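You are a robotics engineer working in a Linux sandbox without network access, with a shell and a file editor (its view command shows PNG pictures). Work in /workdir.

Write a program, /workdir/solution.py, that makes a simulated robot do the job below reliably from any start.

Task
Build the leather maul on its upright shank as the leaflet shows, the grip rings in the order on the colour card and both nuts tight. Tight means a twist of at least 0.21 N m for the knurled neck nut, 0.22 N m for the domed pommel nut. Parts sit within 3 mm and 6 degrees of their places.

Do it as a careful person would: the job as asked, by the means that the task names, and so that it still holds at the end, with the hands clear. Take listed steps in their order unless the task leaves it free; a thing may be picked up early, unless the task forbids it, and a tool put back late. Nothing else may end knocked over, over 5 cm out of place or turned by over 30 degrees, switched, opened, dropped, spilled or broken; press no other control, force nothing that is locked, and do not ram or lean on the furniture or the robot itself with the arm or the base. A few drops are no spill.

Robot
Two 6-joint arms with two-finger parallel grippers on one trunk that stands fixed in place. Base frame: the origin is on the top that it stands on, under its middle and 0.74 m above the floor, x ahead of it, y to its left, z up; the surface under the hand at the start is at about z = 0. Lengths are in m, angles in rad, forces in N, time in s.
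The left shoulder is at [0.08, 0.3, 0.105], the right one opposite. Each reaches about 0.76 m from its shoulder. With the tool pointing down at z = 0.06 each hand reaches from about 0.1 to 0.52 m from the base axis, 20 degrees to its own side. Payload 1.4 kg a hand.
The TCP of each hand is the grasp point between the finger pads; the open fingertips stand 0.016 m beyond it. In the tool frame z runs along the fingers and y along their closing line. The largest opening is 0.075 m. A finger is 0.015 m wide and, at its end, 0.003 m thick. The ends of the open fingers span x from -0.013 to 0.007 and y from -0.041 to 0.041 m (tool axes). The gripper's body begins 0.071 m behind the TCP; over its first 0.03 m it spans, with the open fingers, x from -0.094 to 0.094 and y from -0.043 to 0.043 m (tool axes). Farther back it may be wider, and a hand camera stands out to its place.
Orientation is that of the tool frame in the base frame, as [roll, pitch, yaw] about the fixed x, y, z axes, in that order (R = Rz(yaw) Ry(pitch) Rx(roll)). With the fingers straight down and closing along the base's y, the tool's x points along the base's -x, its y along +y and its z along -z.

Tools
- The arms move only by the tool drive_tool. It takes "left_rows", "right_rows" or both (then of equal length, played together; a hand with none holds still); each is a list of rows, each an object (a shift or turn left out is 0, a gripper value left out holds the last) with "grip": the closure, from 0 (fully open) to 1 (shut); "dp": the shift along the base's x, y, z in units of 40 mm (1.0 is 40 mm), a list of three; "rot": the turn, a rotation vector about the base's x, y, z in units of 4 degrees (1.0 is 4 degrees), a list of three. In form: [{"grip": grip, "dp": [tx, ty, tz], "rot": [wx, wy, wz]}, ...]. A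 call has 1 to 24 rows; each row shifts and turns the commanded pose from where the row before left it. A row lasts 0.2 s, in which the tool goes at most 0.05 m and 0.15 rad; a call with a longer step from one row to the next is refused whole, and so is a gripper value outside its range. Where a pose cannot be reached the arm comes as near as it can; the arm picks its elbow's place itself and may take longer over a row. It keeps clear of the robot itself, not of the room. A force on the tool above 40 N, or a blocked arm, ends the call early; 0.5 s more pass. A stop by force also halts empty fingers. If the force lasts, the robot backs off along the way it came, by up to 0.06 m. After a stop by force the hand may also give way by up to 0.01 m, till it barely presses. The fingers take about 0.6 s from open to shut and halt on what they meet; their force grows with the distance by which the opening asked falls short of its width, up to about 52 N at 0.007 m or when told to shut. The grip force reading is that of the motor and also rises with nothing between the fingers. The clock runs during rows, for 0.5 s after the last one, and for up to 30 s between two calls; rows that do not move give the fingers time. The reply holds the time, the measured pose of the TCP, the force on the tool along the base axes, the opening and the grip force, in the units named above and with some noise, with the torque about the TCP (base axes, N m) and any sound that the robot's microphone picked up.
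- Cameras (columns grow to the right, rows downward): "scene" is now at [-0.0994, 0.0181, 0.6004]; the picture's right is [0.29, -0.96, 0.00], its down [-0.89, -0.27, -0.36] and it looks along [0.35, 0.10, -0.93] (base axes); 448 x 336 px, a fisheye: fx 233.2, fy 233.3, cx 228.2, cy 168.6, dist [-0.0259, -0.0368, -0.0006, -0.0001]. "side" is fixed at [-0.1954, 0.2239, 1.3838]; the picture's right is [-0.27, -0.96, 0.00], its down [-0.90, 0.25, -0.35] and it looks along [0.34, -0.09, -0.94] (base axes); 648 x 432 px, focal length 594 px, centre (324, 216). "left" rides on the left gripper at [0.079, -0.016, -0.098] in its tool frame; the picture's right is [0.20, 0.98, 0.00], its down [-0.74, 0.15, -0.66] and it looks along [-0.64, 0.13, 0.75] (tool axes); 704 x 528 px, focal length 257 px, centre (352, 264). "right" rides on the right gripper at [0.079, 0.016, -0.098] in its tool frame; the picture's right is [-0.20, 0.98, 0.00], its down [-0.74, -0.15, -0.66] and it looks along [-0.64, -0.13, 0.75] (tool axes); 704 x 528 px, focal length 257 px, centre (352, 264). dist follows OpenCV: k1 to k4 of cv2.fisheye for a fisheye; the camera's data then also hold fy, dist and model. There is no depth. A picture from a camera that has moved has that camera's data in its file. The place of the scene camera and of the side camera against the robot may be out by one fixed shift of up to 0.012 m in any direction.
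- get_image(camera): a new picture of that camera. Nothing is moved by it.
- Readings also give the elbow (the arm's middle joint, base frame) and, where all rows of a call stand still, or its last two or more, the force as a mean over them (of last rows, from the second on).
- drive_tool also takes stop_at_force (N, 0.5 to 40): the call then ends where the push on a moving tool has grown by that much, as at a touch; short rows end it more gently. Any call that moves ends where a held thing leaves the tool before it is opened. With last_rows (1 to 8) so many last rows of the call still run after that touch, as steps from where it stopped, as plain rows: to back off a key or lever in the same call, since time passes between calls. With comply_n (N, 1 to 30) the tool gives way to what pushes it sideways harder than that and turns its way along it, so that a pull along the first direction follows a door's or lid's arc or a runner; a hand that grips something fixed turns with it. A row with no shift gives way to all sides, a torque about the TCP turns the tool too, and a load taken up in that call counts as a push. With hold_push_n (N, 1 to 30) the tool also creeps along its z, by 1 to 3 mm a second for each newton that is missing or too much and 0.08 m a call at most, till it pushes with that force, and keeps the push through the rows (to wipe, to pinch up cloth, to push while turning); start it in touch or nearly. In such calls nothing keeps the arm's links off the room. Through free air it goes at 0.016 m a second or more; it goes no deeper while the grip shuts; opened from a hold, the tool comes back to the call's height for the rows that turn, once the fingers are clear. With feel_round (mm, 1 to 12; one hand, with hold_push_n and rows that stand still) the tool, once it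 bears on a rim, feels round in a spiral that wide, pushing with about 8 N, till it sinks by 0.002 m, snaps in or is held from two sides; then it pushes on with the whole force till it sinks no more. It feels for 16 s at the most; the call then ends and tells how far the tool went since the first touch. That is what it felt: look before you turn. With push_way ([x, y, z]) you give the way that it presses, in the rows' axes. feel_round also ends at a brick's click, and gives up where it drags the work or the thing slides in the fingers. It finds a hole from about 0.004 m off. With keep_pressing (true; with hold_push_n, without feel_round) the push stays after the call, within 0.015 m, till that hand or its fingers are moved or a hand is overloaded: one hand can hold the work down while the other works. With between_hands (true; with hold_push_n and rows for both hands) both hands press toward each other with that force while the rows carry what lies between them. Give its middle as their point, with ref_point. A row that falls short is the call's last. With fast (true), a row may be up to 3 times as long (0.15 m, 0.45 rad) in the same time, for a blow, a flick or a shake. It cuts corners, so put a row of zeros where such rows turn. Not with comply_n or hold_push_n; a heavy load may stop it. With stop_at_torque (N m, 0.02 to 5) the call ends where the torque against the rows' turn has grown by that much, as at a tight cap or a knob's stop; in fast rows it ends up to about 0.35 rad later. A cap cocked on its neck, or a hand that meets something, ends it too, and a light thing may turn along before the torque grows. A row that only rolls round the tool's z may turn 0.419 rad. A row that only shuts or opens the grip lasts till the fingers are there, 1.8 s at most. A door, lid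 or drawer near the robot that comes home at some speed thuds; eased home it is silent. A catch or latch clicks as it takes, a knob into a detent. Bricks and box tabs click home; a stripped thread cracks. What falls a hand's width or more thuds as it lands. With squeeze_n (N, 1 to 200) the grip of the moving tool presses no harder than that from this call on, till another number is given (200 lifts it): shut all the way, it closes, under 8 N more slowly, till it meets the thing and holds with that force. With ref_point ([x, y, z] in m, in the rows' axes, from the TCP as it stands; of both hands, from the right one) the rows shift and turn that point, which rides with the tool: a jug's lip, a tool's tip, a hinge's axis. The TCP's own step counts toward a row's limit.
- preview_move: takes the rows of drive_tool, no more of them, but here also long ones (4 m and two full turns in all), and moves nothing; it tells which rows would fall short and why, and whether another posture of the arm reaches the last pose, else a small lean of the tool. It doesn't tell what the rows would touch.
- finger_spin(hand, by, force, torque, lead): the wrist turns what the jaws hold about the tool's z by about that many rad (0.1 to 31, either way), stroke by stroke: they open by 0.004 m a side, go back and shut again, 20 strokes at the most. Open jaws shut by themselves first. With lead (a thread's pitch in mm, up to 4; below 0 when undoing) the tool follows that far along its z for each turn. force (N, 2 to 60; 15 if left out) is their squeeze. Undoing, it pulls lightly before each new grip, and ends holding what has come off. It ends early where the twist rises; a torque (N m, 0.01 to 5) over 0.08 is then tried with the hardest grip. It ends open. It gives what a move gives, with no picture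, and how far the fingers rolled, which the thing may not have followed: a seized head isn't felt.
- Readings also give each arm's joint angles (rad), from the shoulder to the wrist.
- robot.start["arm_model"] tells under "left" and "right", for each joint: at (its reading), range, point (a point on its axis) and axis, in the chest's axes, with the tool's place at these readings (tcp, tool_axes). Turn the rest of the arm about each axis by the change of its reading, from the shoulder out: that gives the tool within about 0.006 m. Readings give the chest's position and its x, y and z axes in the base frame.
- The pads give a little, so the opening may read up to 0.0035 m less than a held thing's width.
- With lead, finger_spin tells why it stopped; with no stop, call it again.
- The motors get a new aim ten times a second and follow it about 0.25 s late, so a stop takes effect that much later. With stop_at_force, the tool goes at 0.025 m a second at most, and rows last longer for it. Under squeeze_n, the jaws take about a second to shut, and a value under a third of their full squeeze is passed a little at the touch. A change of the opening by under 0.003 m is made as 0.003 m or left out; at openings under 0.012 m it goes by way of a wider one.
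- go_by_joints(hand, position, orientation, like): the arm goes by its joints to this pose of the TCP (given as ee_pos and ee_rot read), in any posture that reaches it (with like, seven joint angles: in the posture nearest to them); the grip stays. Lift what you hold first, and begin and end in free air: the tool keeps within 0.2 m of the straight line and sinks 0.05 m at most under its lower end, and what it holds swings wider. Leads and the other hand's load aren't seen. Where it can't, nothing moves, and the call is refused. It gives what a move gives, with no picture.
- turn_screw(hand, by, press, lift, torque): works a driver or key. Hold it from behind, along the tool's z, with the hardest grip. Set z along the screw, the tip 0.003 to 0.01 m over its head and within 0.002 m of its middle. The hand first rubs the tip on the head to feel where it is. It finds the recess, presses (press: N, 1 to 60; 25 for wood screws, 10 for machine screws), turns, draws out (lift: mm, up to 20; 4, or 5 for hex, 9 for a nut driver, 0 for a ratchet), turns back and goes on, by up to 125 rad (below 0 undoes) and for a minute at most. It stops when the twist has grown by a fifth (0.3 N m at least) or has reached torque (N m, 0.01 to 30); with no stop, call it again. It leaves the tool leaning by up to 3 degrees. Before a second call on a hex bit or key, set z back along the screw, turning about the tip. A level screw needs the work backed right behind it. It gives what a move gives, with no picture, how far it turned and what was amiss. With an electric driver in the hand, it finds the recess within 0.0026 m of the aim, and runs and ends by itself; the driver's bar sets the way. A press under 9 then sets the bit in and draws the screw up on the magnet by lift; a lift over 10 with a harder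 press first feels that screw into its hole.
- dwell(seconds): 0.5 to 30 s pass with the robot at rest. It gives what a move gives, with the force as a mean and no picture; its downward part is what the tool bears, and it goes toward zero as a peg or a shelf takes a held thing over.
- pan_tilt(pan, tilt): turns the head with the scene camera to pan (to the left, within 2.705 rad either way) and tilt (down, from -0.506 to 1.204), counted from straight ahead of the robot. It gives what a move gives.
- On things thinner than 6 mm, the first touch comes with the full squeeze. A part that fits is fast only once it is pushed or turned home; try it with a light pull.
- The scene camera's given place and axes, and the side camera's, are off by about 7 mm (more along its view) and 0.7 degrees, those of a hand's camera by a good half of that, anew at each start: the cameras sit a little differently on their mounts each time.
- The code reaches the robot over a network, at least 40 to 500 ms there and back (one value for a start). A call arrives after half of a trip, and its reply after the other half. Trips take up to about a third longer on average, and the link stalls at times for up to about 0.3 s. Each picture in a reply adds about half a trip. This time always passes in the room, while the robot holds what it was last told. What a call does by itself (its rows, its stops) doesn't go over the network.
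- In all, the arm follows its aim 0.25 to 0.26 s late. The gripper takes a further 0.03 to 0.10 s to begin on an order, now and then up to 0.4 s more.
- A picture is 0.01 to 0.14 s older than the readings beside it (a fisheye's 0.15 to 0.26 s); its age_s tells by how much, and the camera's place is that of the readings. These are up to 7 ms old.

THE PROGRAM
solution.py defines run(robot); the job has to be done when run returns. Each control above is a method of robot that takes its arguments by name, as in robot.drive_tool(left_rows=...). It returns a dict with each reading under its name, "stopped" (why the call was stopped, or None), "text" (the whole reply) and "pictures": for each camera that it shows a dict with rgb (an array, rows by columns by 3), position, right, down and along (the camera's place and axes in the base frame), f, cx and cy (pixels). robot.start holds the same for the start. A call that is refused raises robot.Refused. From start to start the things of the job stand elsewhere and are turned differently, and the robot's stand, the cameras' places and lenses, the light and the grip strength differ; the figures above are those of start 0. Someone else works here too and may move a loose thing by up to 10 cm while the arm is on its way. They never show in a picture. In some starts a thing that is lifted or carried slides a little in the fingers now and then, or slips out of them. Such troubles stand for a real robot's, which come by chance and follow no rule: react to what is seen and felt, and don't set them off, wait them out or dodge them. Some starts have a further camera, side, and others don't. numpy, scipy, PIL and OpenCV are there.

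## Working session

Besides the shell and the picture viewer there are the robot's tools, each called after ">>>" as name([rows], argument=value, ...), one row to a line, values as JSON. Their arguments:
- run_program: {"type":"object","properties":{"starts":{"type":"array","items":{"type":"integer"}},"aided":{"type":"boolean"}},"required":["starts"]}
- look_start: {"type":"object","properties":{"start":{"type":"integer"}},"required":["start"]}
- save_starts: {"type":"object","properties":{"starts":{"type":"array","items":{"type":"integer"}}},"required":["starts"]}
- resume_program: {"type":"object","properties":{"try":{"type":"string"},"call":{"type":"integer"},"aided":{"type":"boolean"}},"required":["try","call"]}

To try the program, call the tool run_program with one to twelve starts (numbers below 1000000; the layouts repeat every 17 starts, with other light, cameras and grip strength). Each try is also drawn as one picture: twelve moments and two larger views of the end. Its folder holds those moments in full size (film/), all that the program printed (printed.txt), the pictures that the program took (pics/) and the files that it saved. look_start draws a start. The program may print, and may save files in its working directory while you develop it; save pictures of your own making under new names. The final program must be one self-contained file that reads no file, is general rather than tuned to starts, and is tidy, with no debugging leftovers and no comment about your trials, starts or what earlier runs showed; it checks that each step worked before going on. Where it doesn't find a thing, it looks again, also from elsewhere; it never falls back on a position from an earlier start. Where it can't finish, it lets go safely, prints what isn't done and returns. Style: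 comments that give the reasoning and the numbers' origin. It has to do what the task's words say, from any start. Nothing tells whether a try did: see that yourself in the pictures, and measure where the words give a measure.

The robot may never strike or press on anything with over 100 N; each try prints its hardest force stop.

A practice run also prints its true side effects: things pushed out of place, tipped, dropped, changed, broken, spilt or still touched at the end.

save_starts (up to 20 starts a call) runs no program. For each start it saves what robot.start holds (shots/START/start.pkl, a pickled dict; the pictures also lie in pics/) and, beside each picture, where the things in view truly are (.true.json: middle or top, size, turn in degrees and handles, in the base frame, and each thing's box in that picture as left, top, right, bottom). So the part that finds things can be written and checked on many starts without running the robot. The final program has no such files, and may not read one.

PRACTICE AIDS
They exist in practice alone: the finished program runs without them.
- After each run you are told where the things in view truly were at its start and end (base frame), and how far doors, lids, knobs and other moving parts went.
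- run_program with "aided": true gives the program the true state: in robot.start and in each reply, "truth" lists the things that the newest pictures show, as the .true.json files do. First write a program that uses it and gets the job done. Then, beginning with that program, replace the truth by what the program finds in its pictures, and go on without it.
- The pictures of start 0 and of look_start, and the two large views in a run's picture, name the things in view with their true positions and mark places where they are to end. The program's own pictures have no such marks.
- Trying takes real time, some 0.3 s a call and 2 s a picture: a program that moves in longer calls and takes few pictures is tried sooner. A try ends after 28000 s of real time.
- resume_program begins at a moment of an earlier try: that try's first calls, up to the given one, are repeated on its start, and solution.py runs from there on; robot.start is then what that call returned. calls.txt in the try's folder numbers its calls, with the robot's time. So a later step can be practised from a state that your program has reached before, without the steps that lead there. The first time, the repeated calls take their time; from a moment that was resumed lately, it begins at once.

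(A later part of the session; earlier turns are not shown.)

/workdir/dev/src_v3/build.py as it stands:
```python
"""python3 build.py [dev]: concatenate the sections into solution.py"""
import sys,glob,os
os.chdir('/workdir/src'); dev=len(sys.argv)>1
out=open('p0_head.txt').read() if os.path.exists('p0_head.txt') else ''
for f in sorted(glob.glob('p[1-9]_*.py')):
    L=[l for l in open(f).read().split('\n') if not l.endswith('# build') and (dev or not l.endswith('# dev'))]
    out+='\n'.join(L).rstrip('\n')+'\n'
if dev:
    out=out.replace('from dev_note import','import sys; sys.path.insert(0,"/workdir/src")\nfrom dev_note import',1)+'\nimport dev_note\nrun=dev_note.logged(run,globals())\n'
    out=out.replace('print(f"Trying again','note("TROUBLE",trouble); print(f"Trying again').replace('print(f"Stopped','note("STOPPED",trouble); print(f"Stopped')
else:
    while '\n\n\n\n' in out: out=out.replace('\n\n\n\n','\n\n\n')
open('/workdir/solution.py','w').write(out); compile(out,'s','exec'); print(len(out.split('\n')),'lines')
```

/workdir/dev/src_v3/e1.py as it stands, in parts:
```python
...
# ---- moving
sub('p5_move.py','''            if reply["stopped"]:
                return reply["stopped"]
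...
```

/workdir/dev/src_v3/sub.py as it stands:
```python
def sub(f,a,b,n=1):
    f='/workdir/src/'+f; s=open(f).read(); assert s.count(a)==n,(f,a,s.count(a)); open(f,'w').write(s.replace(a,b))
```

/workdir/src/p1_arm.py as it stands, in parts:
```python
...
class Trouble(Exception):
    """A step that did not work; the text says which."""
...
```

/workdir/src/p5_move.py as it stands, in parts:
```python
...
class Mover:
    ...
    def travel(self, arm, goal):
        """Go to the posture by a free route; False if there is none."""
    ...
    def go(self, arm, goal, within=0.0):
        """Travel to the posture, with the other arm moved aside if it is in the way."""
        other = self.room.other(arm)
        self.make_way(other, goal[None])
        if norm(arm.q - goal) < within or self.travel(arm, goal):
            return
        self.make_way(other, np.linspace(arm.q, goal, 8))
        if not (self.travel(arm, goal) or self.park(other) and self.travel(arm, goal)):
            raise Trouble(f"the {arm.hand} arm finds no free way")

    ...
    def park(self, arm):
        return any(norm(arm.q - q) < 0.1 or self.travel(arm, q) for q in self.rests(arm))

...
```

```bash
cd /workdir/src; cat p7_job.py
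```

```text
from p6_look import *  # build


# ---------------------------------------------------------------------------- the job

FINGERTIPS = np.array([0, 0, 0.015])      # the point between the fingertips, in tool axes
PADS = np.array([0, 0, 0.007])            # the point that takes a nut on the shank
HOVER = 0.010                             # a part is lined up this far over the shank's tip
# The tool cannot stand upright as high as the tip, and from 35 degrees on its camera comes too
# near the table at a flat part. So parts are taken at a slant, and threaded at the same one.
SLANTS = np.array([30, 35, 25, 40]) * DEG
HEAD_SLANTS = np.array([55, 50, 45, 40, 35, 30]) * DEG
ANY_SLANTS = np.array([30, 20, 10, 0, -10, -20, -28, -35]) * DEG
TIPPING_SLANTS = np.array([-35, -25, -15, 30, 40, 50]) * DEG
LIFT = 0.035                              # takes a part or a finger over the tallest flat part
FIRST_TURN = 60 * DEG                     # lets the pommel's thread catch
# For each nut: the twist asked for (N m), its thread's lead, and how far over its final middle
# it is gripped at first and at last. The neck nut is gripped high, as the fingers have to stay
# over the wide washer; the pommel is gripped low, as they would slip off its dome.
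NUTS = {NECK_NUT: (0.21, 0.00175, 0.009, 0.0045), POMMEL: (0.22, 0.00125, 0.005, -0.001)}
RISEN = 0.17                              # a twist (N m) above what the joints' friction gives


class Load:
    """A part in a hand. `centre` and `axes` are its pose in tool axes, `home` the thing that it
    was on the table, and the yaw and pitch at which it was taken."""

    def __init__(self, shape, centre, axes, home):
        self.shape, self.centre, self.axes, self.home = shape, centre, axes, home
        self.tries = 0                    # at putting it back


def heading(R):
    """The level direction in which a tool with a level closing line leans."""
    return np.cross(R[..., 1], UP)


def yaw_from(R, yaw):
    """The angle from the compass direction `yaw` to the tool's heading."""
    x, y, _ = heading(R) @ turn(2, yaw)
    return np.arctan2(y, x)


def opening(shape):
    return min(2 * shape.radius + 0.016, FULL_GAP)


class Builder(Finder):
    """Takes the parts, threads them on the shank and tightens the nuts."""

    def __init__(self, robot):
        super().__init__(robot, Map(robot.start))
        self.done = 0                     # parts that are on the shank, nuts only once tight
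        self.begin_part()

    def begin_part(self):
        self.faults = 0                   # since it was last seen to how the present part lies
        self.lost_at = None               # where the present part was last known to be
        self.maybe_on = False             # whether it was let go or lost over the shank
        self.caution = 0.001              # space to be kept beside the balls that cover the hand
        self.tried = []                   # arm, place and tool axes of each attempt at the present part
        self.swung = []                   # arm and pitch of each attempt to work it on the shank

    # ---- planning

    def rate(self, arm, xy, path, yaw, pitch, shape, touching):
        """Merit, for each yaw and pitch, of taking the fingertips through `path`, which lists
        distance back from xy, height and added yaw. It is above 0 if the joints have room and
        nothing is touched."""
        R = np.array([aim(yaw + turned, pitch) for _, _, turned in path])
        points = np.array([at_height(xy, z) - back * heading(axes) for (back, z, _), axes in zip(path, R)])
        q, room = arm.solve(points - R @ FINGERTIPS, R)
        free = self.room.clearance(arm, q, opening(shape), touching, alone=True)
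        return np.minimum((room - 0.05) / 0.25, (free - self.caution) / 0.015).min(0).clip(None, 1)

    def novelty(self, arm, xy, yaw, pitch):
        """An attempt that failed counts against those like it, so that the next one differs."""
        R, factor = aim(yaw, pitch), np.ones(np.shape(yaw))
        for other, place, before in self.tried:
            if other is arm and norm(place - xy) < 0.02:
                factor = factor * np.where(norm(rotvec(R @ before.T)) < 0.3, 0.4, 1)
        return factor

    def best_yaws(self, arm, xy, path, pitches, shape, touching, axis=None):
        """For each pitch the best yaw and its merit: as square to the arm as may be, and within
        12 degrees of a level `axis`."""
        aside = np.arange(-84, 85, 7) * DEG
        yaws = np.arctan2(*(xy - arm.foot[:2])[::-1]) + aside
        ways = grid(yaws, pitches).T
        merit = self.rate(arm, xy, path, *ways, shape, touching) * self.novelty(arm, xy, *ways)
        if axis is not None:
            merit *= abs(turn(2, ways[0])[..., 1] @ axis) < np.sin(12 * DEG)
        merit = merit.reshape(len(yaws), -1) * (1 - 0.15 * abs(aside[:, None]))
        return yaws[merit.argmax(0)], merit.max(0)

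    def at_table(self, arm, xy, thing, pitches, axis=None):
        floor = self.room.floor(xy, thing.shape)
        path = [(0, floor + thing.shape.hold + rise, 0) for rise in (0, LIFT / 2, LIFT)]
        return self.best_yaws(arm, xy, path, pitches, thing.shape, thing, axis)

    def at_shank(self, arm, shape, pitches):
        on = TIP + shape.hold
        first = FIRST_TURN / 2 * (shape is POMMEL)
        path = [(0.07, on + HOVER + 0.01, first), (0, on + HOVER + 0.005, first)]
        if shape is POMMEL:
            path += [(0, on + HOVER, -first), (0.05, on, -first)]
        else:
            # Whether the fingers clear the rod is seen to when the part is let down.
            path += [(0.05, max(TIP - 0.09, self.room.built) + shape.hold, 0)]
        return self.best_yaws(arm, self.room.plate.xy, path, pitches, shape, self.room.plate)

    def direct_plan(self, thing, xy):
        """Merit, arm, pitch and the yaws at table and shank for taking a part from xy straight to its place."""
        pitches, plans = HEAD_SLANTS if thing.shape is HEAD else SLANTS, []
        for arm in self.room.arms:
            there, take = self.at_table(arm, xy, thing, pitches)
            here, thread = self.at_shank(arm, thing.shape, pitches)
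            merit = np.minimum(take, thread) * (1 - 0.08 * np.arange(len(pitches)))
            k = merit.argmax()
            plans.append((merit[k], arm, pitches[k], there[k], here[k]))
        return max(plans, key=lambda plan: plan[0])

    def free_spot(self, arm, thing, pitch, better_than):
        """Where this arm can set the part down so that it can then be taken to the shank, and the yaw."""
        # Between the arms' feet and the shank there is sure to be table.
        spots = grid(np.arange(0.14, 0.43, 0.02), np.arange(-0.34, 0.35, 0.02))
        # The hand is 0.11 long from its middle to its camera, and should be free to turn.
        spots = spots[norm(spots - self.room.plate.xy) > 0.125]
        space = self.room.distance(at_height(spots, 0), thing) - thing.shape.radius
        order = np.argsort(norm(spots - thing.xy) - 2 * space.clip(0, 0.05))
        best = better_than, None
        for xy in spots[order][space[order] > 0.025][:150:2]:
            yaw, merit = self.at_table(arm, xy, thing, [pitch])
            if merit[0] > 0.2:
                best = max(best, (self.direct_plan(thing, xy)[0], (xy, yaw[0])), key=lambda item: item[0])
            if best[0] > 0.5:
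                break
        return best[1]

    def relay_plan(self, thing, better_than, axis=None):
        """Arm, yaw and pitch for taking a part that cannot go straight to the shank, and the place,
        yaw and pitch for setting it down where it can; or None. If the head lies along a level
        `axis`, the hand tips it by 65 degrees or more: leaning by under 40, it falls on its base."""
        pitches, plans = ANY_SLANTS if axis is None else TIPPING_SLANTS, []
        for arm in self.room.arms:
            yaws, merits = self.at_table(arm, thing.xy, thing, pitches, axis)
            merits *= 1 if axis is None else abs(pitches - pitches.mean())
            plans += [(merit, arm, yaw, pitch) for merit, yaw, pitch in zip(merits, yaws, pitches) if merit > 0]
        for _, arm, yaw, pitch in sorted(plans, key=lambda plan: -plan[0])[:6]:
            later = pitch if axis is None else pitches[-1 if pitch < 0 else 0]
            spot = self.free_spot(arm, thing, later, better_than)
            if spot:
                return arm, (yaw, pitch), (*spot, later)
        return None

    def swing_plan(self, shape, height):
        """Arm, pitch and the first and last yaw of the longest free clockwise swing round the
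        shank, 110 degrees at most. The flatter the hand, the better its wrist lies for the twist."""
        xy, plans = self.room.plate.xy, []
        path = [(0, height - 0.005, 0), (0, height + 0.005, 0), (0.02, height - 0.005, 0)]
        for pitch in np.array([55, 50, 45, 40]) * DEG:
            for arm in self.room.arms:
                yaws = np.arctan2(*(xy - arm.foot[:2])[::-1]) + np.arange(90, -91, -5) * DEG
                merit = self.rate(arm, xy, path, yaws, np.full(len(yaws), pitch), shape, self.room.plate)
                spans = [(k, k + steps) for steps in range(6, 23) for k in range(len(yaws) - steps)]
                spans = [(a, b) for a, b in spans if merit[a:b + 1].min() > 0.3]
                if spans:
                    a, b = max(spans, key=lambda span: span[1] - span[0] - 0.01 * abs(sum(span) + 1 - len(yaws)))
                    # Stretched far out, an arm strays from its path and drags the shank along.
                    worth = (b - a) * 0.6 ** self.swung.count((arm, pitch)) - 40 * norm(xy - arm.foot[:2])
                    plans.append((worth, arm, pitch, yaws[[a, b]]))
        if not plans:
            raise Trouble(f"no hand can swing round the {shape.name}")
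        return max(plans, key=lambda plan: plan[0])[1:]

    # ---- taking and setting down

    def holds(self, arm):
        """The pads give up to 3.5 mm; a part taken off its middle leaves a narrower gap."""
        return bool(arm.load) and -0.004 < arm.gap - 2 * arm.load.shape.radius < 0.002

    def forget(self, thing):
        self.room.things, self.lost_at = [t for t in self.room.things if t is not thing], thing.xy

    def reach_over(self, arm, thing, xy, R):
        """Bring the open hand 0.06 over the part, or in a tight spot just over it."""
        heights = self.room.floor(xy, thing.shape) + thing.shape.hold + np.array([0.06, LIFT, 0])
        q, room = arm.solve(at_height([xy] * 3, heights) - R @ FINGERTIPS, np.array([R] * 3))
        self.make_way(self.room.other(arm), q)
        tight = room[0] < 0.05 or self.room.clearance(arm, q[0]) < 0.004
        self.go(arm, q[int(tight)], within=0.1)

    def look_again(self, arm, index, thing, yaw, pitch):
        """Where a last look from above shows the part. That sighting shares most of its errors
        with the posture in which the part is then taken."""
        room, shape = self.room, thing.shape
        # The tall head fits into the picture only from farther off.
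        if shape is not HEAD:
            self.reach_over(arm, thing, thing.xy, aim(yaw, pitch))
        if not (shape is not HEAD and thing in room.add_look(self.view(arm)) or self.inspect(arm, thing)):
            self.forget(thing)
            raise Trouble(f"the {shape.name} is no longer where it was")
        if thing not in room.choices(index):
            raise Trouble(f"from close by that is not the {shape.name} wanted")
        if self.rate(arm, thing.xy, [(0, shape.hold, 0)], yaw, pitch, shape, thing) < -0.2:
            raise Trouble(f"something has come in the way beside the {shape.name}")
        return thing.sightings[-1].xy

    def take(self, arm, thing, yaw, pitch, index=None):
        """Grip the part and lift it a little; with its `index`, after making sure of it."""
        shape, R = thing.shape, aim(yaw, pitch)
        self.tried.append((arm, thing.xy, R))
        self.make_way(self.room.other(arm), arm.solve(at_height(thing.xy, shape.hold + LIFT), R)[0][None])
        self.grip(arm, opening(shape))
        xy = thing.xy if index is None else self.look_again(arm, index, thing, yaw, pitch)
        floor = self.room.floor(xy, shape)
        centre, down = at_height(xy, floor + shape.middle), at_height(xy, floor + shape.hold) - R @ FINGERTIPS
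        self.reach_over(arm, thing, xy, R)
        self.slide(arm, down + 0.025 * UP, R)
        self.settle(arm, down + 0.025 * UP, R, 0.002, 2)
        self.slide(arm, down, R, step=0.008)
        # The fingertips are to touch the table; pressed on harder, they would jam as they shut.
        for _ in range(3):
            if arm.force[2] < 4:
                self.settle(arm, down, R, 0.001, 1)
        note('take', shape.name, arm.hand, round(yaw / DEG), round(pitch / DEG), 'off', (arm.tool()[0] - down) * 1e3, 'map', (thing.xy - centre[:2]) * 1e3)  # dev
        # On the table they can read 5 mm high; on top of a part they stay 8 mm higher or more.
        if arm.tool()[0][2] > down[2] + 0.0065:
            raise Trouble(f"the fingers do not get down beside the {shape.name}")
        self.forget(thing)
        self.grip(arm, 0, squeeze=45 if shape in (HEAD, LYING_HEAD) else 30)
        p, R = arm.tool()
        arm.load = Load(shape, (centre - p) @ R * [1, 0, 1], R.T, (thing, yaw, pitch))
        if not self.holds(arm):
            arm.load = None
            raise Trouble(f"the fingers did not close on the {shape.name}")
        self.slide(arm, p + (LIFT + 0.005) * UP, R)
        note('gap', arm.gap * 1e3)  # dev
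        if not self.holds(arm):
            raise Trouble(f"the {shape.name} did not stay in the fingers")

    def set_down(self, arm, xy, yaw, pitch):
        """Stand the part on the table."""
        shape, R = arm.load.shape, aim(yaw, pitch)
        down = at_height(xy, shape.middle) - R @ arm.load.centre
        self.tried.append((arm, xy, R))
        self.make_way(self.room.other(arm), arm.solve(down, R)[0][None])
        self.carry(arm, down + LIFT * UP, yaw, pitch)
        self.slide(arm, down + 0.012 * UP, R)
        self.settle(arm, down + 0.012 * UP, R, 0.002, 2)
        self.slide(arm, down - 0.002 * UP, R, step=0.004)
        self.grip(arm, opening(shape))
        arm.load, self.lost_at = None, xy
        self.room.add(Thing(xy, shape, 0.04))
        self.slide(arm, down + LIFT * UP, R)

    def relay(self, thing, better_than, index=None, axis=None):
        """Move a part to where it can be taken to the shank from; False if there is no way."""
        plan = self.relay_plan(thing, better_than, axis)
        if plan:
            arm, here, there = plan
            note('relay', thing.xy, there[0], np.array([*here, *there[1:]]) / DEG)  # dev
            self.take(arm, thing, *here, index)
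            self.set_down(arm, *there)
        return bool(plan)

    def topple(self, thing, centre, axis):
        """Push a part that stands on edge over with shut fingers, three quarters of the way up.
< truncated lines 269-469 >
...m of the rod, too little to tell from a miss. So
        it gets a first turn while it is pressed on, and then has to withstand a light pull."""
        self.park(self.room.other(arm))
        p, R = arm.tool()
        checkpoint(self, 'catch')  # dev
        self.orbit(arm, p + R @ arm.load.centre, arm.load.centre, (yaw, yaw - FIRST_TURN), pitch)
        p, R = arm.tool()
        self.slide(arm, p + 0.016 * UP, R, step=0.004)
        lifted = arm.tool()[0][2] - p[2]
        note('pulled', lifted * 1e3, arm.force)  # dev
        if lifted < 0.004:
            self.slide(arm, arm.tool()[0] - 0.012 * UP, R)
        return lifted < 0.004

    def let_down(self, arm, touch, yaw, pitch):
        """Take the part as far down as the gripper's body allows; it slides the rest by itself."""
        # The body begins 0.086 behind the fingertips; from 53 degrees on it passes behind the rod.
        depth = TIP - self.room.built - 0.002
        if pitch < 53 * DEG:
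            depth = min(depth, 0.07 / np.cos(pitch) - 0.005 + arm.load.shape.hold)
        self.lower(arm, touch - depth * UP, aim(yaw, pitch))
        note('let down', (touch[2] - arm.tool()[0][2]) * 1e3, depth * 1e3, arm.force)  # dev

    def lower(self, arm, goal, R):
        """Take a part down the rod until the TCP is at `goal`. It can catch on the rod's steps, and
        pressing on would tip the shank. So the hand eases off and tries a little to one side: first
        backward, since a pressed hand gives way forward."""
        for along, across in np.array([(0, 0), (-2, 0), (-4, 0), (-2, 3), (-2, -3), (2, 0)]) / 1000:
            short = 0
            # Friction alone leaves the hand up to 4 mm short.
            while short < 0.005:
                if arm.tool()[0][2] < goal[2] + 0.004:
                    return
                z = max(arm.tool()[0][2] - 0.012, goal[2])
                self.slide(arm, at_height(goal + along * heading(R) + across * R[:, 1], z), R, step=0.006)
                p, axes = arm.tool()
                short = p[2] - z
            note('caught', (p - goal) * 1e3, short * 1e3, arm.force)  # dev
            self.room.jostled = True
            self.slide(arm, p + (short + 0.002) * UP, axes)
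            if z == goal[2]:
                return

    def orbit(self, arm, centre, point, yaws, pitch):
        """Swing the hand round the upright through `centre`, where it keeps its own `point`.
        Returns why it was cut short, or None."""
        yaws = np.linspace(*yaws, int(abs(yaws[1] - yaws[0]) / 0.13) + 2)[1:]
        R = aim(yaws, np.full(len(yaws), pitch))
        return self.follow(arm, arm.solve(centre - R @ point, R)[0])

    def let_go(self, arm):
        """Open and draw back off the rod, as far, level and straight as the arm has room for."""
        self.grip(arm, FULL_GAP)
        arm.load = None
        p, R = arm.tool()
        back, up, turned = grid([0.07, 0.05], [0.005, 0.03, -0.02, 0.06], [0, 0.4, -0.4]).T
        ends, axes = p - back[:, None] * heading(R) + up[:, None] * UP, turn(2, turned) @ R
        q, room = arm.solve(ends, axes)
        k = np.minimum(room / 10, self.room.clearance(arm, q)).clip(None, 0.005).argmax()
        note('let go', k)  # dev
        self.slide(arm, ends[k], axes[k])

    def mount(self, index):
        """Get one part from the table onto the shank. Returns the arm that did it, or None if the
        part has only been brought within reach."""
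        shape = ORDER[index]
        stray = self.find(index, self.lost_at)
        # On edge a part can pass for a flat one from one side, and then fails from another.
        if stray is not None or self.lost_at is not None and (self.faults > 1 or self.room.missing(index)):
            self.faults = 0
            if self.put_right(index, stray):
                return None
        things = self.room.choices(index)
        if not things:
            self.maybe_on = True
            raise Trouble(f"the {shape.name} is nowhere to be seen")
        thing = max(things, key=lambda thing: self.direct_plan(thing, thing.xy)[0])
        merit, arm, pitch, there, here = self.direct_plan(thing, thing.xy)
        note('plan', index, shape.name, thing.xy, merit, arm.hand)  # dev
        if merit < 0.15 and self.relay(thing, max(2 * merit, 0.1), index):
            return None
        if merit <= 0:
            # The balls stand out beyond the hand by some millimetres, which may then be used.
            self.caution = max(self.caution - 0.002, -0.005)
            raise Trouble(f"the {shape.name} is out of reach")
        self.take(arm, thing, there, pitch, index)
        touch = self.thread(arm, here, pitch)
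        self.maybe_on = True
        if shape is not POMMEL:
            self.let_down(arm, touch, here, pitch)
        self.let_go(arm)
        return arm

    # ---- at the shank

    def close_in(self, shape, centre):
        """Bring open fingers round a part on the shank. Returns arm, pitch and swing."""
        arm, pitch, yaws = self.swing_plan(shape, centre[2])
        note('close in', arm.hand, pitch / DEG, yaws / DEG)  # dev
        R = aim(np.linspace(*yaws, 7), np.full(7, pitch))
        self.swung.append((arm, pitch))
        self.make_way(self.room.other(arm), arm.solve(centre - R @ PADS, R)[0])
        entries, room = arm.solve(centre - R @ PADS - 0.06 * heading(R) + 0.01 * UP, R)
        k = np.minimum(room / 10, self.room.clearance(arm, entries, opening(shape))).argmax()
        self.grip(arm, opening(shape))
        self.go(arm, entries[k])
        self.slide(arm, centre - R[k] @ PADS, R[k])
        return arm, pitch, yaws

    def swing_to(self, arm, centre, point, yaw, pitch):
        """Swing the open hand round the shank to this yaw."""
        R = aim(yaw, pitch)
        stopped = self.orbit(arm, centre, point, (yaw + yaw_from(arm.tool()[1], yaw), yaw), pitch)
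        if stopped:
            raise Trouble(f"the {arm.hand} hand cannot swing round the shank ({stopped})")
        self.settle(arm, centre - R @ point, R, 0.0015, 3)

    def straighten(self):
        """The shank stands loosely in its socket, and a side push of a few newtons can leave it
        leaning by 6 degrees. Fingers that shut round its proper place, from two sides, stand it up."""
        self.room.jostled = False
        centre = at_height(self.room.plate.xy, TIP - 0.03)
        arm, pitch, swing = self.close_in(HEAD, centre)
        for yaw in swing[[0, 1, 0]]:
            self.swing_to(arm, centre, np.zeros(3), yaw, pitch)
            self.grip(arm, 0, squeeze=20)
            note('straighten', arm.gap * 1e3)  # dev
            self.grip(arm, opening(HEAD))
        self.let_go(arm)

    def press_home(self, index, rise):
        """Carry a part that sticks on the rod down to its seat; False if the fingers find only the rod."""
        shape = ORDER[index]
        arm = self.close_in(shape, at_height(self.room.plate.xy, SEATS[index] + min(shape.height, HEAD.hold) + rise))[0]
        self.grip(arm, 0, squeeze=20)
        p, R = arm.tool()
        found = arm.gap > shape.radius
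        note('press home', rise * 1e3, arm.gap * 1e3)  # dev
        if found:
            self.lower(arm, p - (rise + 0.003) * UP, R)
        self.let_go(arm)
        return found

    def stroke(self, arm, shape, centre, yaws, pitch):
        """Swing back with open fingers, shut them, and swing forward through the yaws until the
        twist rises. Returns how far it got and the twist there, or None and the way in which the
        next grip should move: 1 is up, -1 down."""
        self.swing_to(arm, centre, PADS, yaws[0], pitch)
        self.grip(arm, 0, squeeze=200)
        # Too wide a gap is that of the washer under the nut, too narrow a one that of its upper rim or the rod.
        excess = arm.gap - 2 * shape.radius
        result = None, np.sign(excess)
        twists = []  # dev
        for piece in zip(yaws, yaws[1:]) if -0.0022 < excess < 0.006 else []:
            slipped = self.orbit(arm, centre, PADS, piece, pitch)
            result = (None, -1) if slipped else (yaws[0] - piece[1], arm.torque[2])
            twists.append(round(float(arm.torque[2]), 2))  # dev
            if slipped or arm.torque[2] > RISEN:
                break
        note('stroke', len(yaws) - 1, excess * 1e3, arm.gap * 1e3, twists, arm.force, (arm.tool()[0] + arm.tool()[1] @ PADS - centre) * 1e3, self.robot.log[-1][2].get(arm.hand + '_gripper_force'))  # dev
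        true_nut(self, arm, shape)  # dev
        self.grip(arm, opening(shape))
        return result

    def tighten(self, index):
        """Run a nut down in long strokes and tighten it in short ones, with the hardest grip.
        On a tight nut the fingers slip round at about 0.35 N m, which the thread bears; wound up
        much further they ride off it, so the twist is read every 37 degrees or less. No stroke is
        stopped by torque, since the wound-up arm would then spring back and loosen the nut.
        Returns the arm used and whether the nut is tight."""
        shape = ORDER[index]
        wanted, lead, first, last = NUTS[shape]
        seat = at_height(self.room.plate.xy, SEATS[index] + shape.middle)
        arm, pitch, swing = self.close_in(shape, seat + first * UP)
        long, short = np.linspace(*swing, 4), swing.mean() + np.array([13, -13]) * DEG
        # Strokes on the loose nut show the joints' friction, 0.06 N m or so, which is taken off.
        loose, tight, turns, lifts = [0.06], [], 0, []
        # Either nut is down after six turns.
        while turns < 9 and len(lifts) < 6 and len(tight) < 9 and sum(twist > wanted + 0.04 for twist in tight[1:]) < 2:
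            height = max(first - lead * turns, last) + np.clip(sum(lifts), -0.005, 0.01)
            angle, found = self.stroke(arm, shape, seat + height * UP, short if tight else long, pitch)
            if angle is None:
                lifts.append(0.0025 * found)
            elif found < RISEN:
                loose, tight, turns = loose + [found], [], turns + angle / (2 * np.pi)
            else:
                tight.append(found - np.median(loose))
        self.let_go(arm)
        return arm, sum(twist > wanted for twist in tight[1:]) >= 2

    # ---- the whole

    def put_on(self, index):
        """One attempt at a place in the order; whether the part is then there for good."""
        room, shape = self.room, ORDER[index]
        if room.jostled:
            self.straighten()
        arm = None if self.maybe_on else self.mount(index)
        if not self.maybe_on:
            return False
        room.built = SEATS[index + 1]
        checkpoint(self, 'on')  # dev
        arm, tight = self.tighten(index) if shape in NUTS else (arm, False)
        rise = self.rise(index, arm)
        # On a leaning shank a part may stick, and is looked for in the wrong place.
        if room.jostled or rise is None or rise > SEATED:
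            self.straighten()
            rise = self.rise(index, None)
        if tight:
            # Gap and twist tell that a nut is on and tight; the picture adds whether it is down.
            if rise is not None and rise > SEATED:
                print(f"The {shape.name} is tight, but seems to stand {1000 * rise:.0f} mm over its seat.")
            return True
        # A loose nut rests on the start of its thread, up to 0.01 over its seat.
        if rise is not None and rise > SEATED + 0.01 * (shape in NUTS) and self.press_home(index, rise):
            raise Trouble(f"the {shape.name} stuck {1000 * rise:.0f} mm over its seat")
        # The plain head is hard to see, but easy to feel.
        if shape is HEAD and (rise is None or rise > SEATED):
            rise = 0 if self.press_home(index, 0) else None
        if rise is None:
            room.built, self.maybe_on, self.lost_at = SEATS[index], False, room.plate.xy
            raise Trouble(f"the {shape.name} is not on the shank")
        if shape in NUTS:
            raise Trouble(f"the {shape.name} does not get tight")
        return True

    def recover(self):
        """After a fault: get the hands empty and out of the way, an empty one first. A part that
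        is not yet on the rod goes back on the table; if that fails three times, it is let go."""
        for arm in sorted(self.room.arms, key=lambda arm: bool(arm.load)):
            p, R = arm.tool()
            at_shank = bool(self.room.plate) and norm(p[:2] - self.room.plate.xy) < 0.04
            self.room.jostled |= bool(at_shank)
            held = arm.load and not self.maybe_on and (self.holds(arm) if at_shank else arm.gap > 0.005)
            if held and arm.load.tries < 3:
                arm.load.tries += 1
                if at_shank:
                    over = at_height(p, max(p[2], TIP + HOVER + arm.load.shape.middle - (R @ arm.load.centre)[2]))
                    self.settle(arm, over, R, 0.003)
                    self.slide(arm, over - 0.07 * heading(R), R)
                thing, yaw, pitch = arm.load.home
                self.set_down(arm, *self.free_spot(arm, thing, pitch, 0) or (thing.xy, yaw), pitch)
            else:
                if arm.load:
                    arm.load, self.lost_at, self.maybe_on = None, p[:2], at_shank
                if at_shank:
                    self.let_go(arm)
                # Opened no wider than on its way down, the hand has room to rise again.
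                self.grip(arm, arm.opened)
                if p[2] < 0.05:
                    q, room = arm.solve(np.linspace(p, at_height(p, 0.075), 6), R)
                    self.follow(arm, q[:1 + np.cumprod(room[1:] > 0).sum()])
            if not self.park(arm) and self.sidestep(arm):
                self.park(arm)

    def prepare(self):
        self.raise_hands()
        self.find_fixtures()
        self.survey()
        self.read_card()
        if not self.room.missing(0):
            self.room.things = [thing for thing in self.room.things if thing.sightings]
        self.room.adjust()

    def build(self):
        while self.done < len(ORDER):
            for attempt in range(14):
                checkpoint(self, self.done)  # dev
                try:
                    if attempt:
                        self.recover()
                    if self.put_on(self.done):
                        break
                except Trouble as trouble:
                    self.faults += 1
                    print(f"Trying again: {trouble}.")
            else:
                raise Trouble(f"the {ORDER[self.done].name} could not be put on")
            self.done += 1
            self.begin_part()


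def run(robot):
    builder = Builder(robot)
    try:
        builder.prepare()
        builder.build()
    except Trouble as trouble:
        print(f"Stopped: {trouble}. Not done: {', '.join(shape.name for shape in ORDER[builder.done:])}.")
    for _ in range(5):
        try:
            return builder.recover()
        except Trouble as trouble:
            print(f"While clearing the hands: {trouble}.")
```

```bash
cd /workdir/src; sed -n 262,475p p7_job.py
```

```text
            note('relay', thing.xy, there[0], np.array([*here, *there[1:]]) / DEG)  # dev
            self.take(arm, thing, *here, index)
            self.set_down(arm, *there)
        return bool(plan)

    def topple(self, thing, centre, axis):
        """Push a part that stands on edge over with shut fingers, three quarters of the way up.
        The pommel has to fall on its base."""
        shape, plans = thing.shape, []
        z = centre[2] + shape.radius / 2
        for way in [-axis, axis] if shape.bore else [-axis]:
            start, end = centre[:2] - (shape.middle + 0.02) * way[:2], centre[:2] + shape.radius * way[:2]
            for arm in self.room.arms:
                yaws, merits = self.best_yaws(arm, start, [(0, z, 0), (0, z + LIFT, 0)], ANY_SLANTS, shape, thing)
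                merits = np.minimum(merits, self.rate(arm, end, [(0, z, 0), (0, z + LIFT, 0)], yaws, ANY_SLANTS, shape, thing))
                merits = merits - (self.room.distance(at_height(end + 0.005 * way[:2], 0), thing) < shape.radius) / 2
                k = merits.argmax()
                plans.append((merits[k], arm, aim(yaws[k], ANY_SLANTS[k]), start, end))
        merit, arm, R, start, end = max(plans, key=lambda plan: plan[0])
        note('topple', merit, arm.hand, start, end)  # dev
        if merit < -0.5:
            raise Trouble(f"the {shape.name} stands on edge out of reach")
        self.tried.append((arm, start, R))
        path = at_height([start, start, end, end], z + LIFT * np.array([1, 0, 0, 1])) - R @ FINGERTIPS
        self.grip(arm, 0)
        self.go(arm, arm.solve(path[0], R)[0])
        self.settle(arm, path[0], R, 0.003, 2)
        self.settle(arm, path[1], R, 0.002, 2)
        self.slide(arm, path[2], R, step=0.006)
        self.slide(arm, path[3], R)
        self.grip(arm, FULL_GAP)
        thing.xy = thing.anchor = self.lost_at = end
        return True

    def put_right(self, index, stray):
        """See whether a part has fallen on edge or onto the plate, at the `stray` place or else near
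        where it was lost, and if so get it flat onto free table."""
        room = self.room
        shape = (room.missing(index) or [ORDER[index]])[0]
        # Where nothing is known to lie, it takes a score beyond the 0.2 that the plate's corners reach.
        near, reach, enough = (self.lost_at, 0.12, 0.25) if stray is None else (stray, 0.04, 0.08)
        views = self.surround(near)
        score, centre, axis = room.fallen(views, shape, near, reach) if views else (0, UP, UP)
        note('fallen', len(views), score, centre, axis)  # dev
        flat, thing = axis[2] > 0.5, Thing(centre[:2], shape, 0.04)
        known = any(t and norm(t.xy - thing.xy) < 0.02 for t in room.assign(index))
        if score < enough or flat and known and not room.floor(thing.xy, shape):
            return False
        room.things = [t for t in room.things if norm(t.xy - thing.xy) > 0.02]
        room.add(thing)
        if flat:
            return self.relay(thing, 0.1)
        if shape is HEAD:
            thing.shape = LYING_HEAD
            # Where no hand can tip it, a push may, and at least gives it another place.
            return self.relay(thing, 0, axis=axis) or self.topple(thing, centre, axis)
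        return self.topple(thing, centre, axis)

    # ---- threading

    def low_way(self, arm, goal, yaw, pitch, touching):
        """Postures for three legs that take the TCP to `goal` with the part level: low over the
        table, straight up and across; or None. A part that falls far onto an edge can roll off
        the table, so it is raised only near the goal, and over a bare spot."""
        p, R = arm.tool()
        first, slant = yaw + yaw_from(R, yaw), np.arctan2(R[:, 2] @ heading(R), -R[2, 2])
        spots = np.vstack([p[:2], goal[:2] + grid(*[np.arange(-0.18, 0.181, 0.02)] * 2)])
        space = self.room.distance(at_height(spots, 0)) - arm.load.shape.radius
        order = np.argsort(norm(spots - goal[:2]) + 0.2 * norm(spots - p[:2]) - 2 * space.clip(0, 0.035))
        for spot in spots[order][space[order] > 0.015][:120]:
            for midway in (yaw, (first + yaw) / 2, first):
                corners = np.array([[*p, first, slant], [*spot, p[2] + 0.012, midway, pitch],
                                    [*spot, goal[2] + 0.01, yaw, pitch], [*goal, yaw, pitch]])
                # A row goes 0.025 m or turns 0.1 rad at most.
                counts = (norm(np.diff(corners, axis=0) / [0.025, 0.025, 0.025, 0.1, 0.1]) + 1).astype(int)
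                path = np.vstack([np.linspace(a, b, count + 1)[1:] for a, b, count in zip(corners, corners[1:], counts)])
                q, room = arm.solve(path[:, :3], aim(*path[:, 3:].T))
                if room.min() > 0.03:
                    low, high = np.split(q, [counts[:2].sum()])
                    free = np.r_[self.room.clearance(arm, low, alone=True),
                                 self.room.clearance(arm, high, touching=touching, alone=True)]
                    # Only near either end may the hand have less than 12 mm to spare.
                    needed = 0.004 * np.minimum(np.arange(len(q)), np.arange(len(q), 0, -1)).clip(0, 3)
                    if (free > needed).all():
                        return np.split(q, np.cumsum(counts)[:2])
        return None

    def carry(self, arm, goal, yaw, pitch, shank=None):
        """Bring the TCP to `goal`, which may lie just over the `shank`. The load makes the arm sag,
        so its height is put right before the last stretch, which then passes over the tip."""
        other, R, way = self.room.other(arm), aim(yaw, pitch), (arm, goal, yaw, pitch, shank)
        legs = self.low_way(*way) or self.sidestep(arm) and self.low_way(*way)
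        postures = np.vstack(legs or [arm.solve(goal, R)[0]])
        self.make_way(other, postures)
        note('carry', legs and [len(leg) for leg in legs], self.room.clearance(arm, postures, touching=shank).min())  # dev
        if legs and self.room.clearance(arm, postures, touching=shank).min() > -0.002:
            beside = arm.tool(legs[1][-1])
            for leg in legs[:2]:
                self.pass_through(arm, leg)
        else:
            beside = goal - (0.07 if shank else 0) * heading(R) + 0.008 * UP, R
            self.go(arm, arm.solve(*beside)[0])
        self.settle(arm, *beside, 0.003, 2)
        self.slide(arm, goal, R, step=0.02)

    def post_watcher(self, arm, used):
        """Bring the other hand's camera to where it sees part and rod from the side, unlike the
        `used` postures; False if there is no such place."""
        room, watcher, now = self.room, self.room.other(arm), arm.q
        p, R = arm.tool()
        lowered = arm.solve(p - 0.08 * UP, R)[0]
        points = at_height(room.plate.xy, TIP) + np.array([[0, 0, -0.03], [0, 0, 0.025]])

        def merit(ray):
            square = abs(unit(ray[:, :2]) @ R[:2, 1])
            slope = np.arcsin(-unit(ray)[:, 2])
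            return (square > 0.6) * square * np.exp(-((norm(ray) - 0.17) / 0.15) ** 2 - ((slope - 0.25) / 0.5) ** 2)

        def leaves_room(q):
            arm.q = lowered
            free = room.clearance(watcher, q) > 0.02
            arm.q = now
            return free

        return self.look_at(watcher, points, merit, used, 0.09, leaves_room)

    def misalignment(self, arm, watched):
        """The level shift that brings the part over the rod, and where the rod stands. Each camera
        measures the rod against the part across its own line of sight, so its calibration drops
        out. What no camera shows is taken from the map."""
        room, load = self.room, arm.load
        p, R = arm.tool()
        centre = p + R @ load.centre
        lines, rod_at, part_at = [R[:, 1], heading(R)], np.zeros(2), np.zeros(2)
        for k, viewer in enumerate((arm, room.other(arm))[:1 + watched]):
            view = self.view(viewer)
            rod = view.rod(room.plate.xy, max(room.built + 0.002, TIP - 0.055))
            # The fingers centre the part in their own camera's view.
            part = self.part_seen(arm, view) if k else 0
            note('   rod', viewer.hand, rod and rod * 1e3, 'range', norm(centre - view.p))  # dev
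            dump(view, arm, room, rod or 0, part or 0, 0)  # dev
            if not self.faults and (rod is None or abs(rod) > 0.008):
                raise Trouble("the shank does not show upright in its place")
            if rod is not None and part is not None:
                lines[k], rod_at[k], part_at[k] = view.across(centre), rod, part
        rod_xy, part_xy = (np.linalg.solve(np.array(lines)[:, :2], offsets) for offsets in (rod_at, part_at))
        return at_height(room.plate.xy + rod_xy - centre[:2] - part_xy, 0), room.plate.xy + rod_xy

    def part_seen(self, arm, view):
        """How far across the view the bottom of the held part shows from where it should be; None
        if it does not show. It may have slid in the fingers, or turned about their closing line."""
        load = arm.load
        p, R = arm.tool()
        centre = p + R @ load.centre
        across = view.across(centre)
        near_finger = min((p + arm.finger(side) @ R.T for side in (1, -1)), key=lambda corners: norm(corners.mean(0) - view.p))
        shifts = grid(np.arange(-0.01, 0.0101, 0.00025), np.arange(-0.01, 0.0101, 0.0005))
        tilts = np.arange(-15, 16, 3) * DEG
        axes = R @ turn(1, tilts) @ load.axes
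        scores = np.array([view.seek(centre + load.shape.points @ each.T, shifts @ [across, UP], near_finger) for each in axes])
        # Of fits that are nearly as good, the one nearest to how the part was taken is likeliest.
        scores -= 0.05 * (norm(shifts) / 0.008) ** 2 + 0.04 * (tilts[:, None] / (12 * DEG)) ** 2
        tilt, k = np.unravel_index(scores.argmax(), scores.shape)
        note('   part', shifts[k] * 1e3, tilts[tilt] / DEG, scores.max())  # dev
        if scores.max() < 0.4:
            return None
        if abs(tilts[tilt]) > 10 * DEG:
            raise Trouble(f"the {load.shape.name} has turned in the fingers")
        return shifts[k, 0] - load.shape.middle * axes[tilt, :, 2] @ across

    def thread(self, arm, yaw, pitch):
        """Bring the part over the shank, line it up and start it down the rod. Returns where the
        TCP is when the part is level with the tip."""
        room, shape = self.room, arm.load.shape
        self.tried.append((arm, room.plate.xy, aim(yaw, pitch)))
        yaw += FIRST_TURN / 2 * (shape is POMMEL)
        R = aim(yaw, pitch)
        hover = at_height(room.plate.xy, TIP + HOVER + shape.middle) - R @ arm.load.centre
        self.carry(arm, hover, yaw, pitch, room.plate)
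        # Pressing 12 mm past a miss takes about 4 N, and leaves the hand within 3 mm of the tip.
        depth, posts = 0.008 if shape is POMMEL else 0.012, []
        for _ in range(3):
            watched = self.post_watcher(arm, posts)
            posts.append(room.other(arm).q)
            for _ in range(3):
                self.settle(arm, hover, R, 0.0015, 3)
                shift, rod = self.misalignment(arm, watched)
                hover = at_height(arm.tool()[0] + shift, hover[2])
                note('align', shift * 1e3)  # dev
                if norm(shift) < 0.004:
                    break
            touch = hover - HOVER * UP
            self.settle(arm, touch + 0.006 * UP, R, 0.0006, 5)
            note('aimed', (arm.tool()[0] - touch) * 1e3)  # dev
            true_state(self, arm)  # dev
            self.slide(arm, touch - depth * UP, R, step=0.0016)
            sunk = touch[2] - arm.tool()[0][2]
            note('sunk', sunk * 1e3, (arm.tool()[0] - touch) * 1e3, arm.force)  # dev
            if not self.holds(arm):
                raise Trouble(f"the {shape.name} left the fingers")
            if self.catches(arm, yaw, pitch) if shape is POMMEL else sunk > 0.006:
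                room.plate.xy = (room.plate.xy + rod) / 2
                return touch
            self.slide(arm, hover, R, step=0.005)
        raise Trouble(f"the {shape.name} does not go on the shank")

    def catches(self, arm, yaw, pitch):
        """The pommel's blind hole takes only 4 mm of the rod, too little to tell from a miss. So
        it gets a first turn while it is pressed on, and then has to withstand a light pull."""
        self.park(self.room.other(arm))
        p, R = arm.tool()
        checkpoint(self, 'catch')  # dev
        self.orbit(arm, p + R @ arm.load.centre, arm.load.centre, (yaw, yaw - FIRST_TURN), pitch)
        p, R = arm.tool()
```

```bash
cd /workdir/src; mkdir -p ../dev/src_v4; cp p0_head.txt p?_*.py ../dev/src_v4/
python3 - <<'E'
from sub import sub
sub('p7_job.py','''            # Friction alone leaves the hand up to 4 mm short.
            while short < 0.005:''','''            # Friction alone leaves the hand up to 6.5 mm short.
            while short < 0.007:''')
sub('p5_move.py','''        if not (self.travel(arm, goal) or self.park(other) and self.travel(arm, goal)):
            raise Trouble(f"the {arm.hand} arm finds no free way")''','''        if not (self.travel(arm, goal) or any(self.park(each) and self.travel(arm, goal) for each in (other, arm))):
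            raise Trouble(f"the {arm.hand} arm finds no free way")''')
E
ls stop_after force_resume 2>&1; python3 build.py dev; cat chk.py
```

```text
ls: cannot access 'stop_after': No such file or directory
ls: cannot access 'force_resume': No such file or directory
2241 lines
# summary of dev runs: python3 chk.py PREFIX
import sys,glob,pickle,re,os,numpy as np
for d in sorted(glob.glob(f'/workdir/runs/{sys.argv[1]}_*')):
    if not os.path.exists(d+'/notes.txt'): print(d,'no notes'); continue
    L=open(d+'/notes.txt').read().split('\n')
    print('==',d.split('/')[-1],L[-2][:14])
    for l in L:
        if re.search(r'TROUBLE|caught|straighten|press home|fallen|stray|topple|relay|Traceback|   ! |leant',l): print('  ',l[:int(sys.argv[2]) if len(sys.argv)>2 else 130])
```

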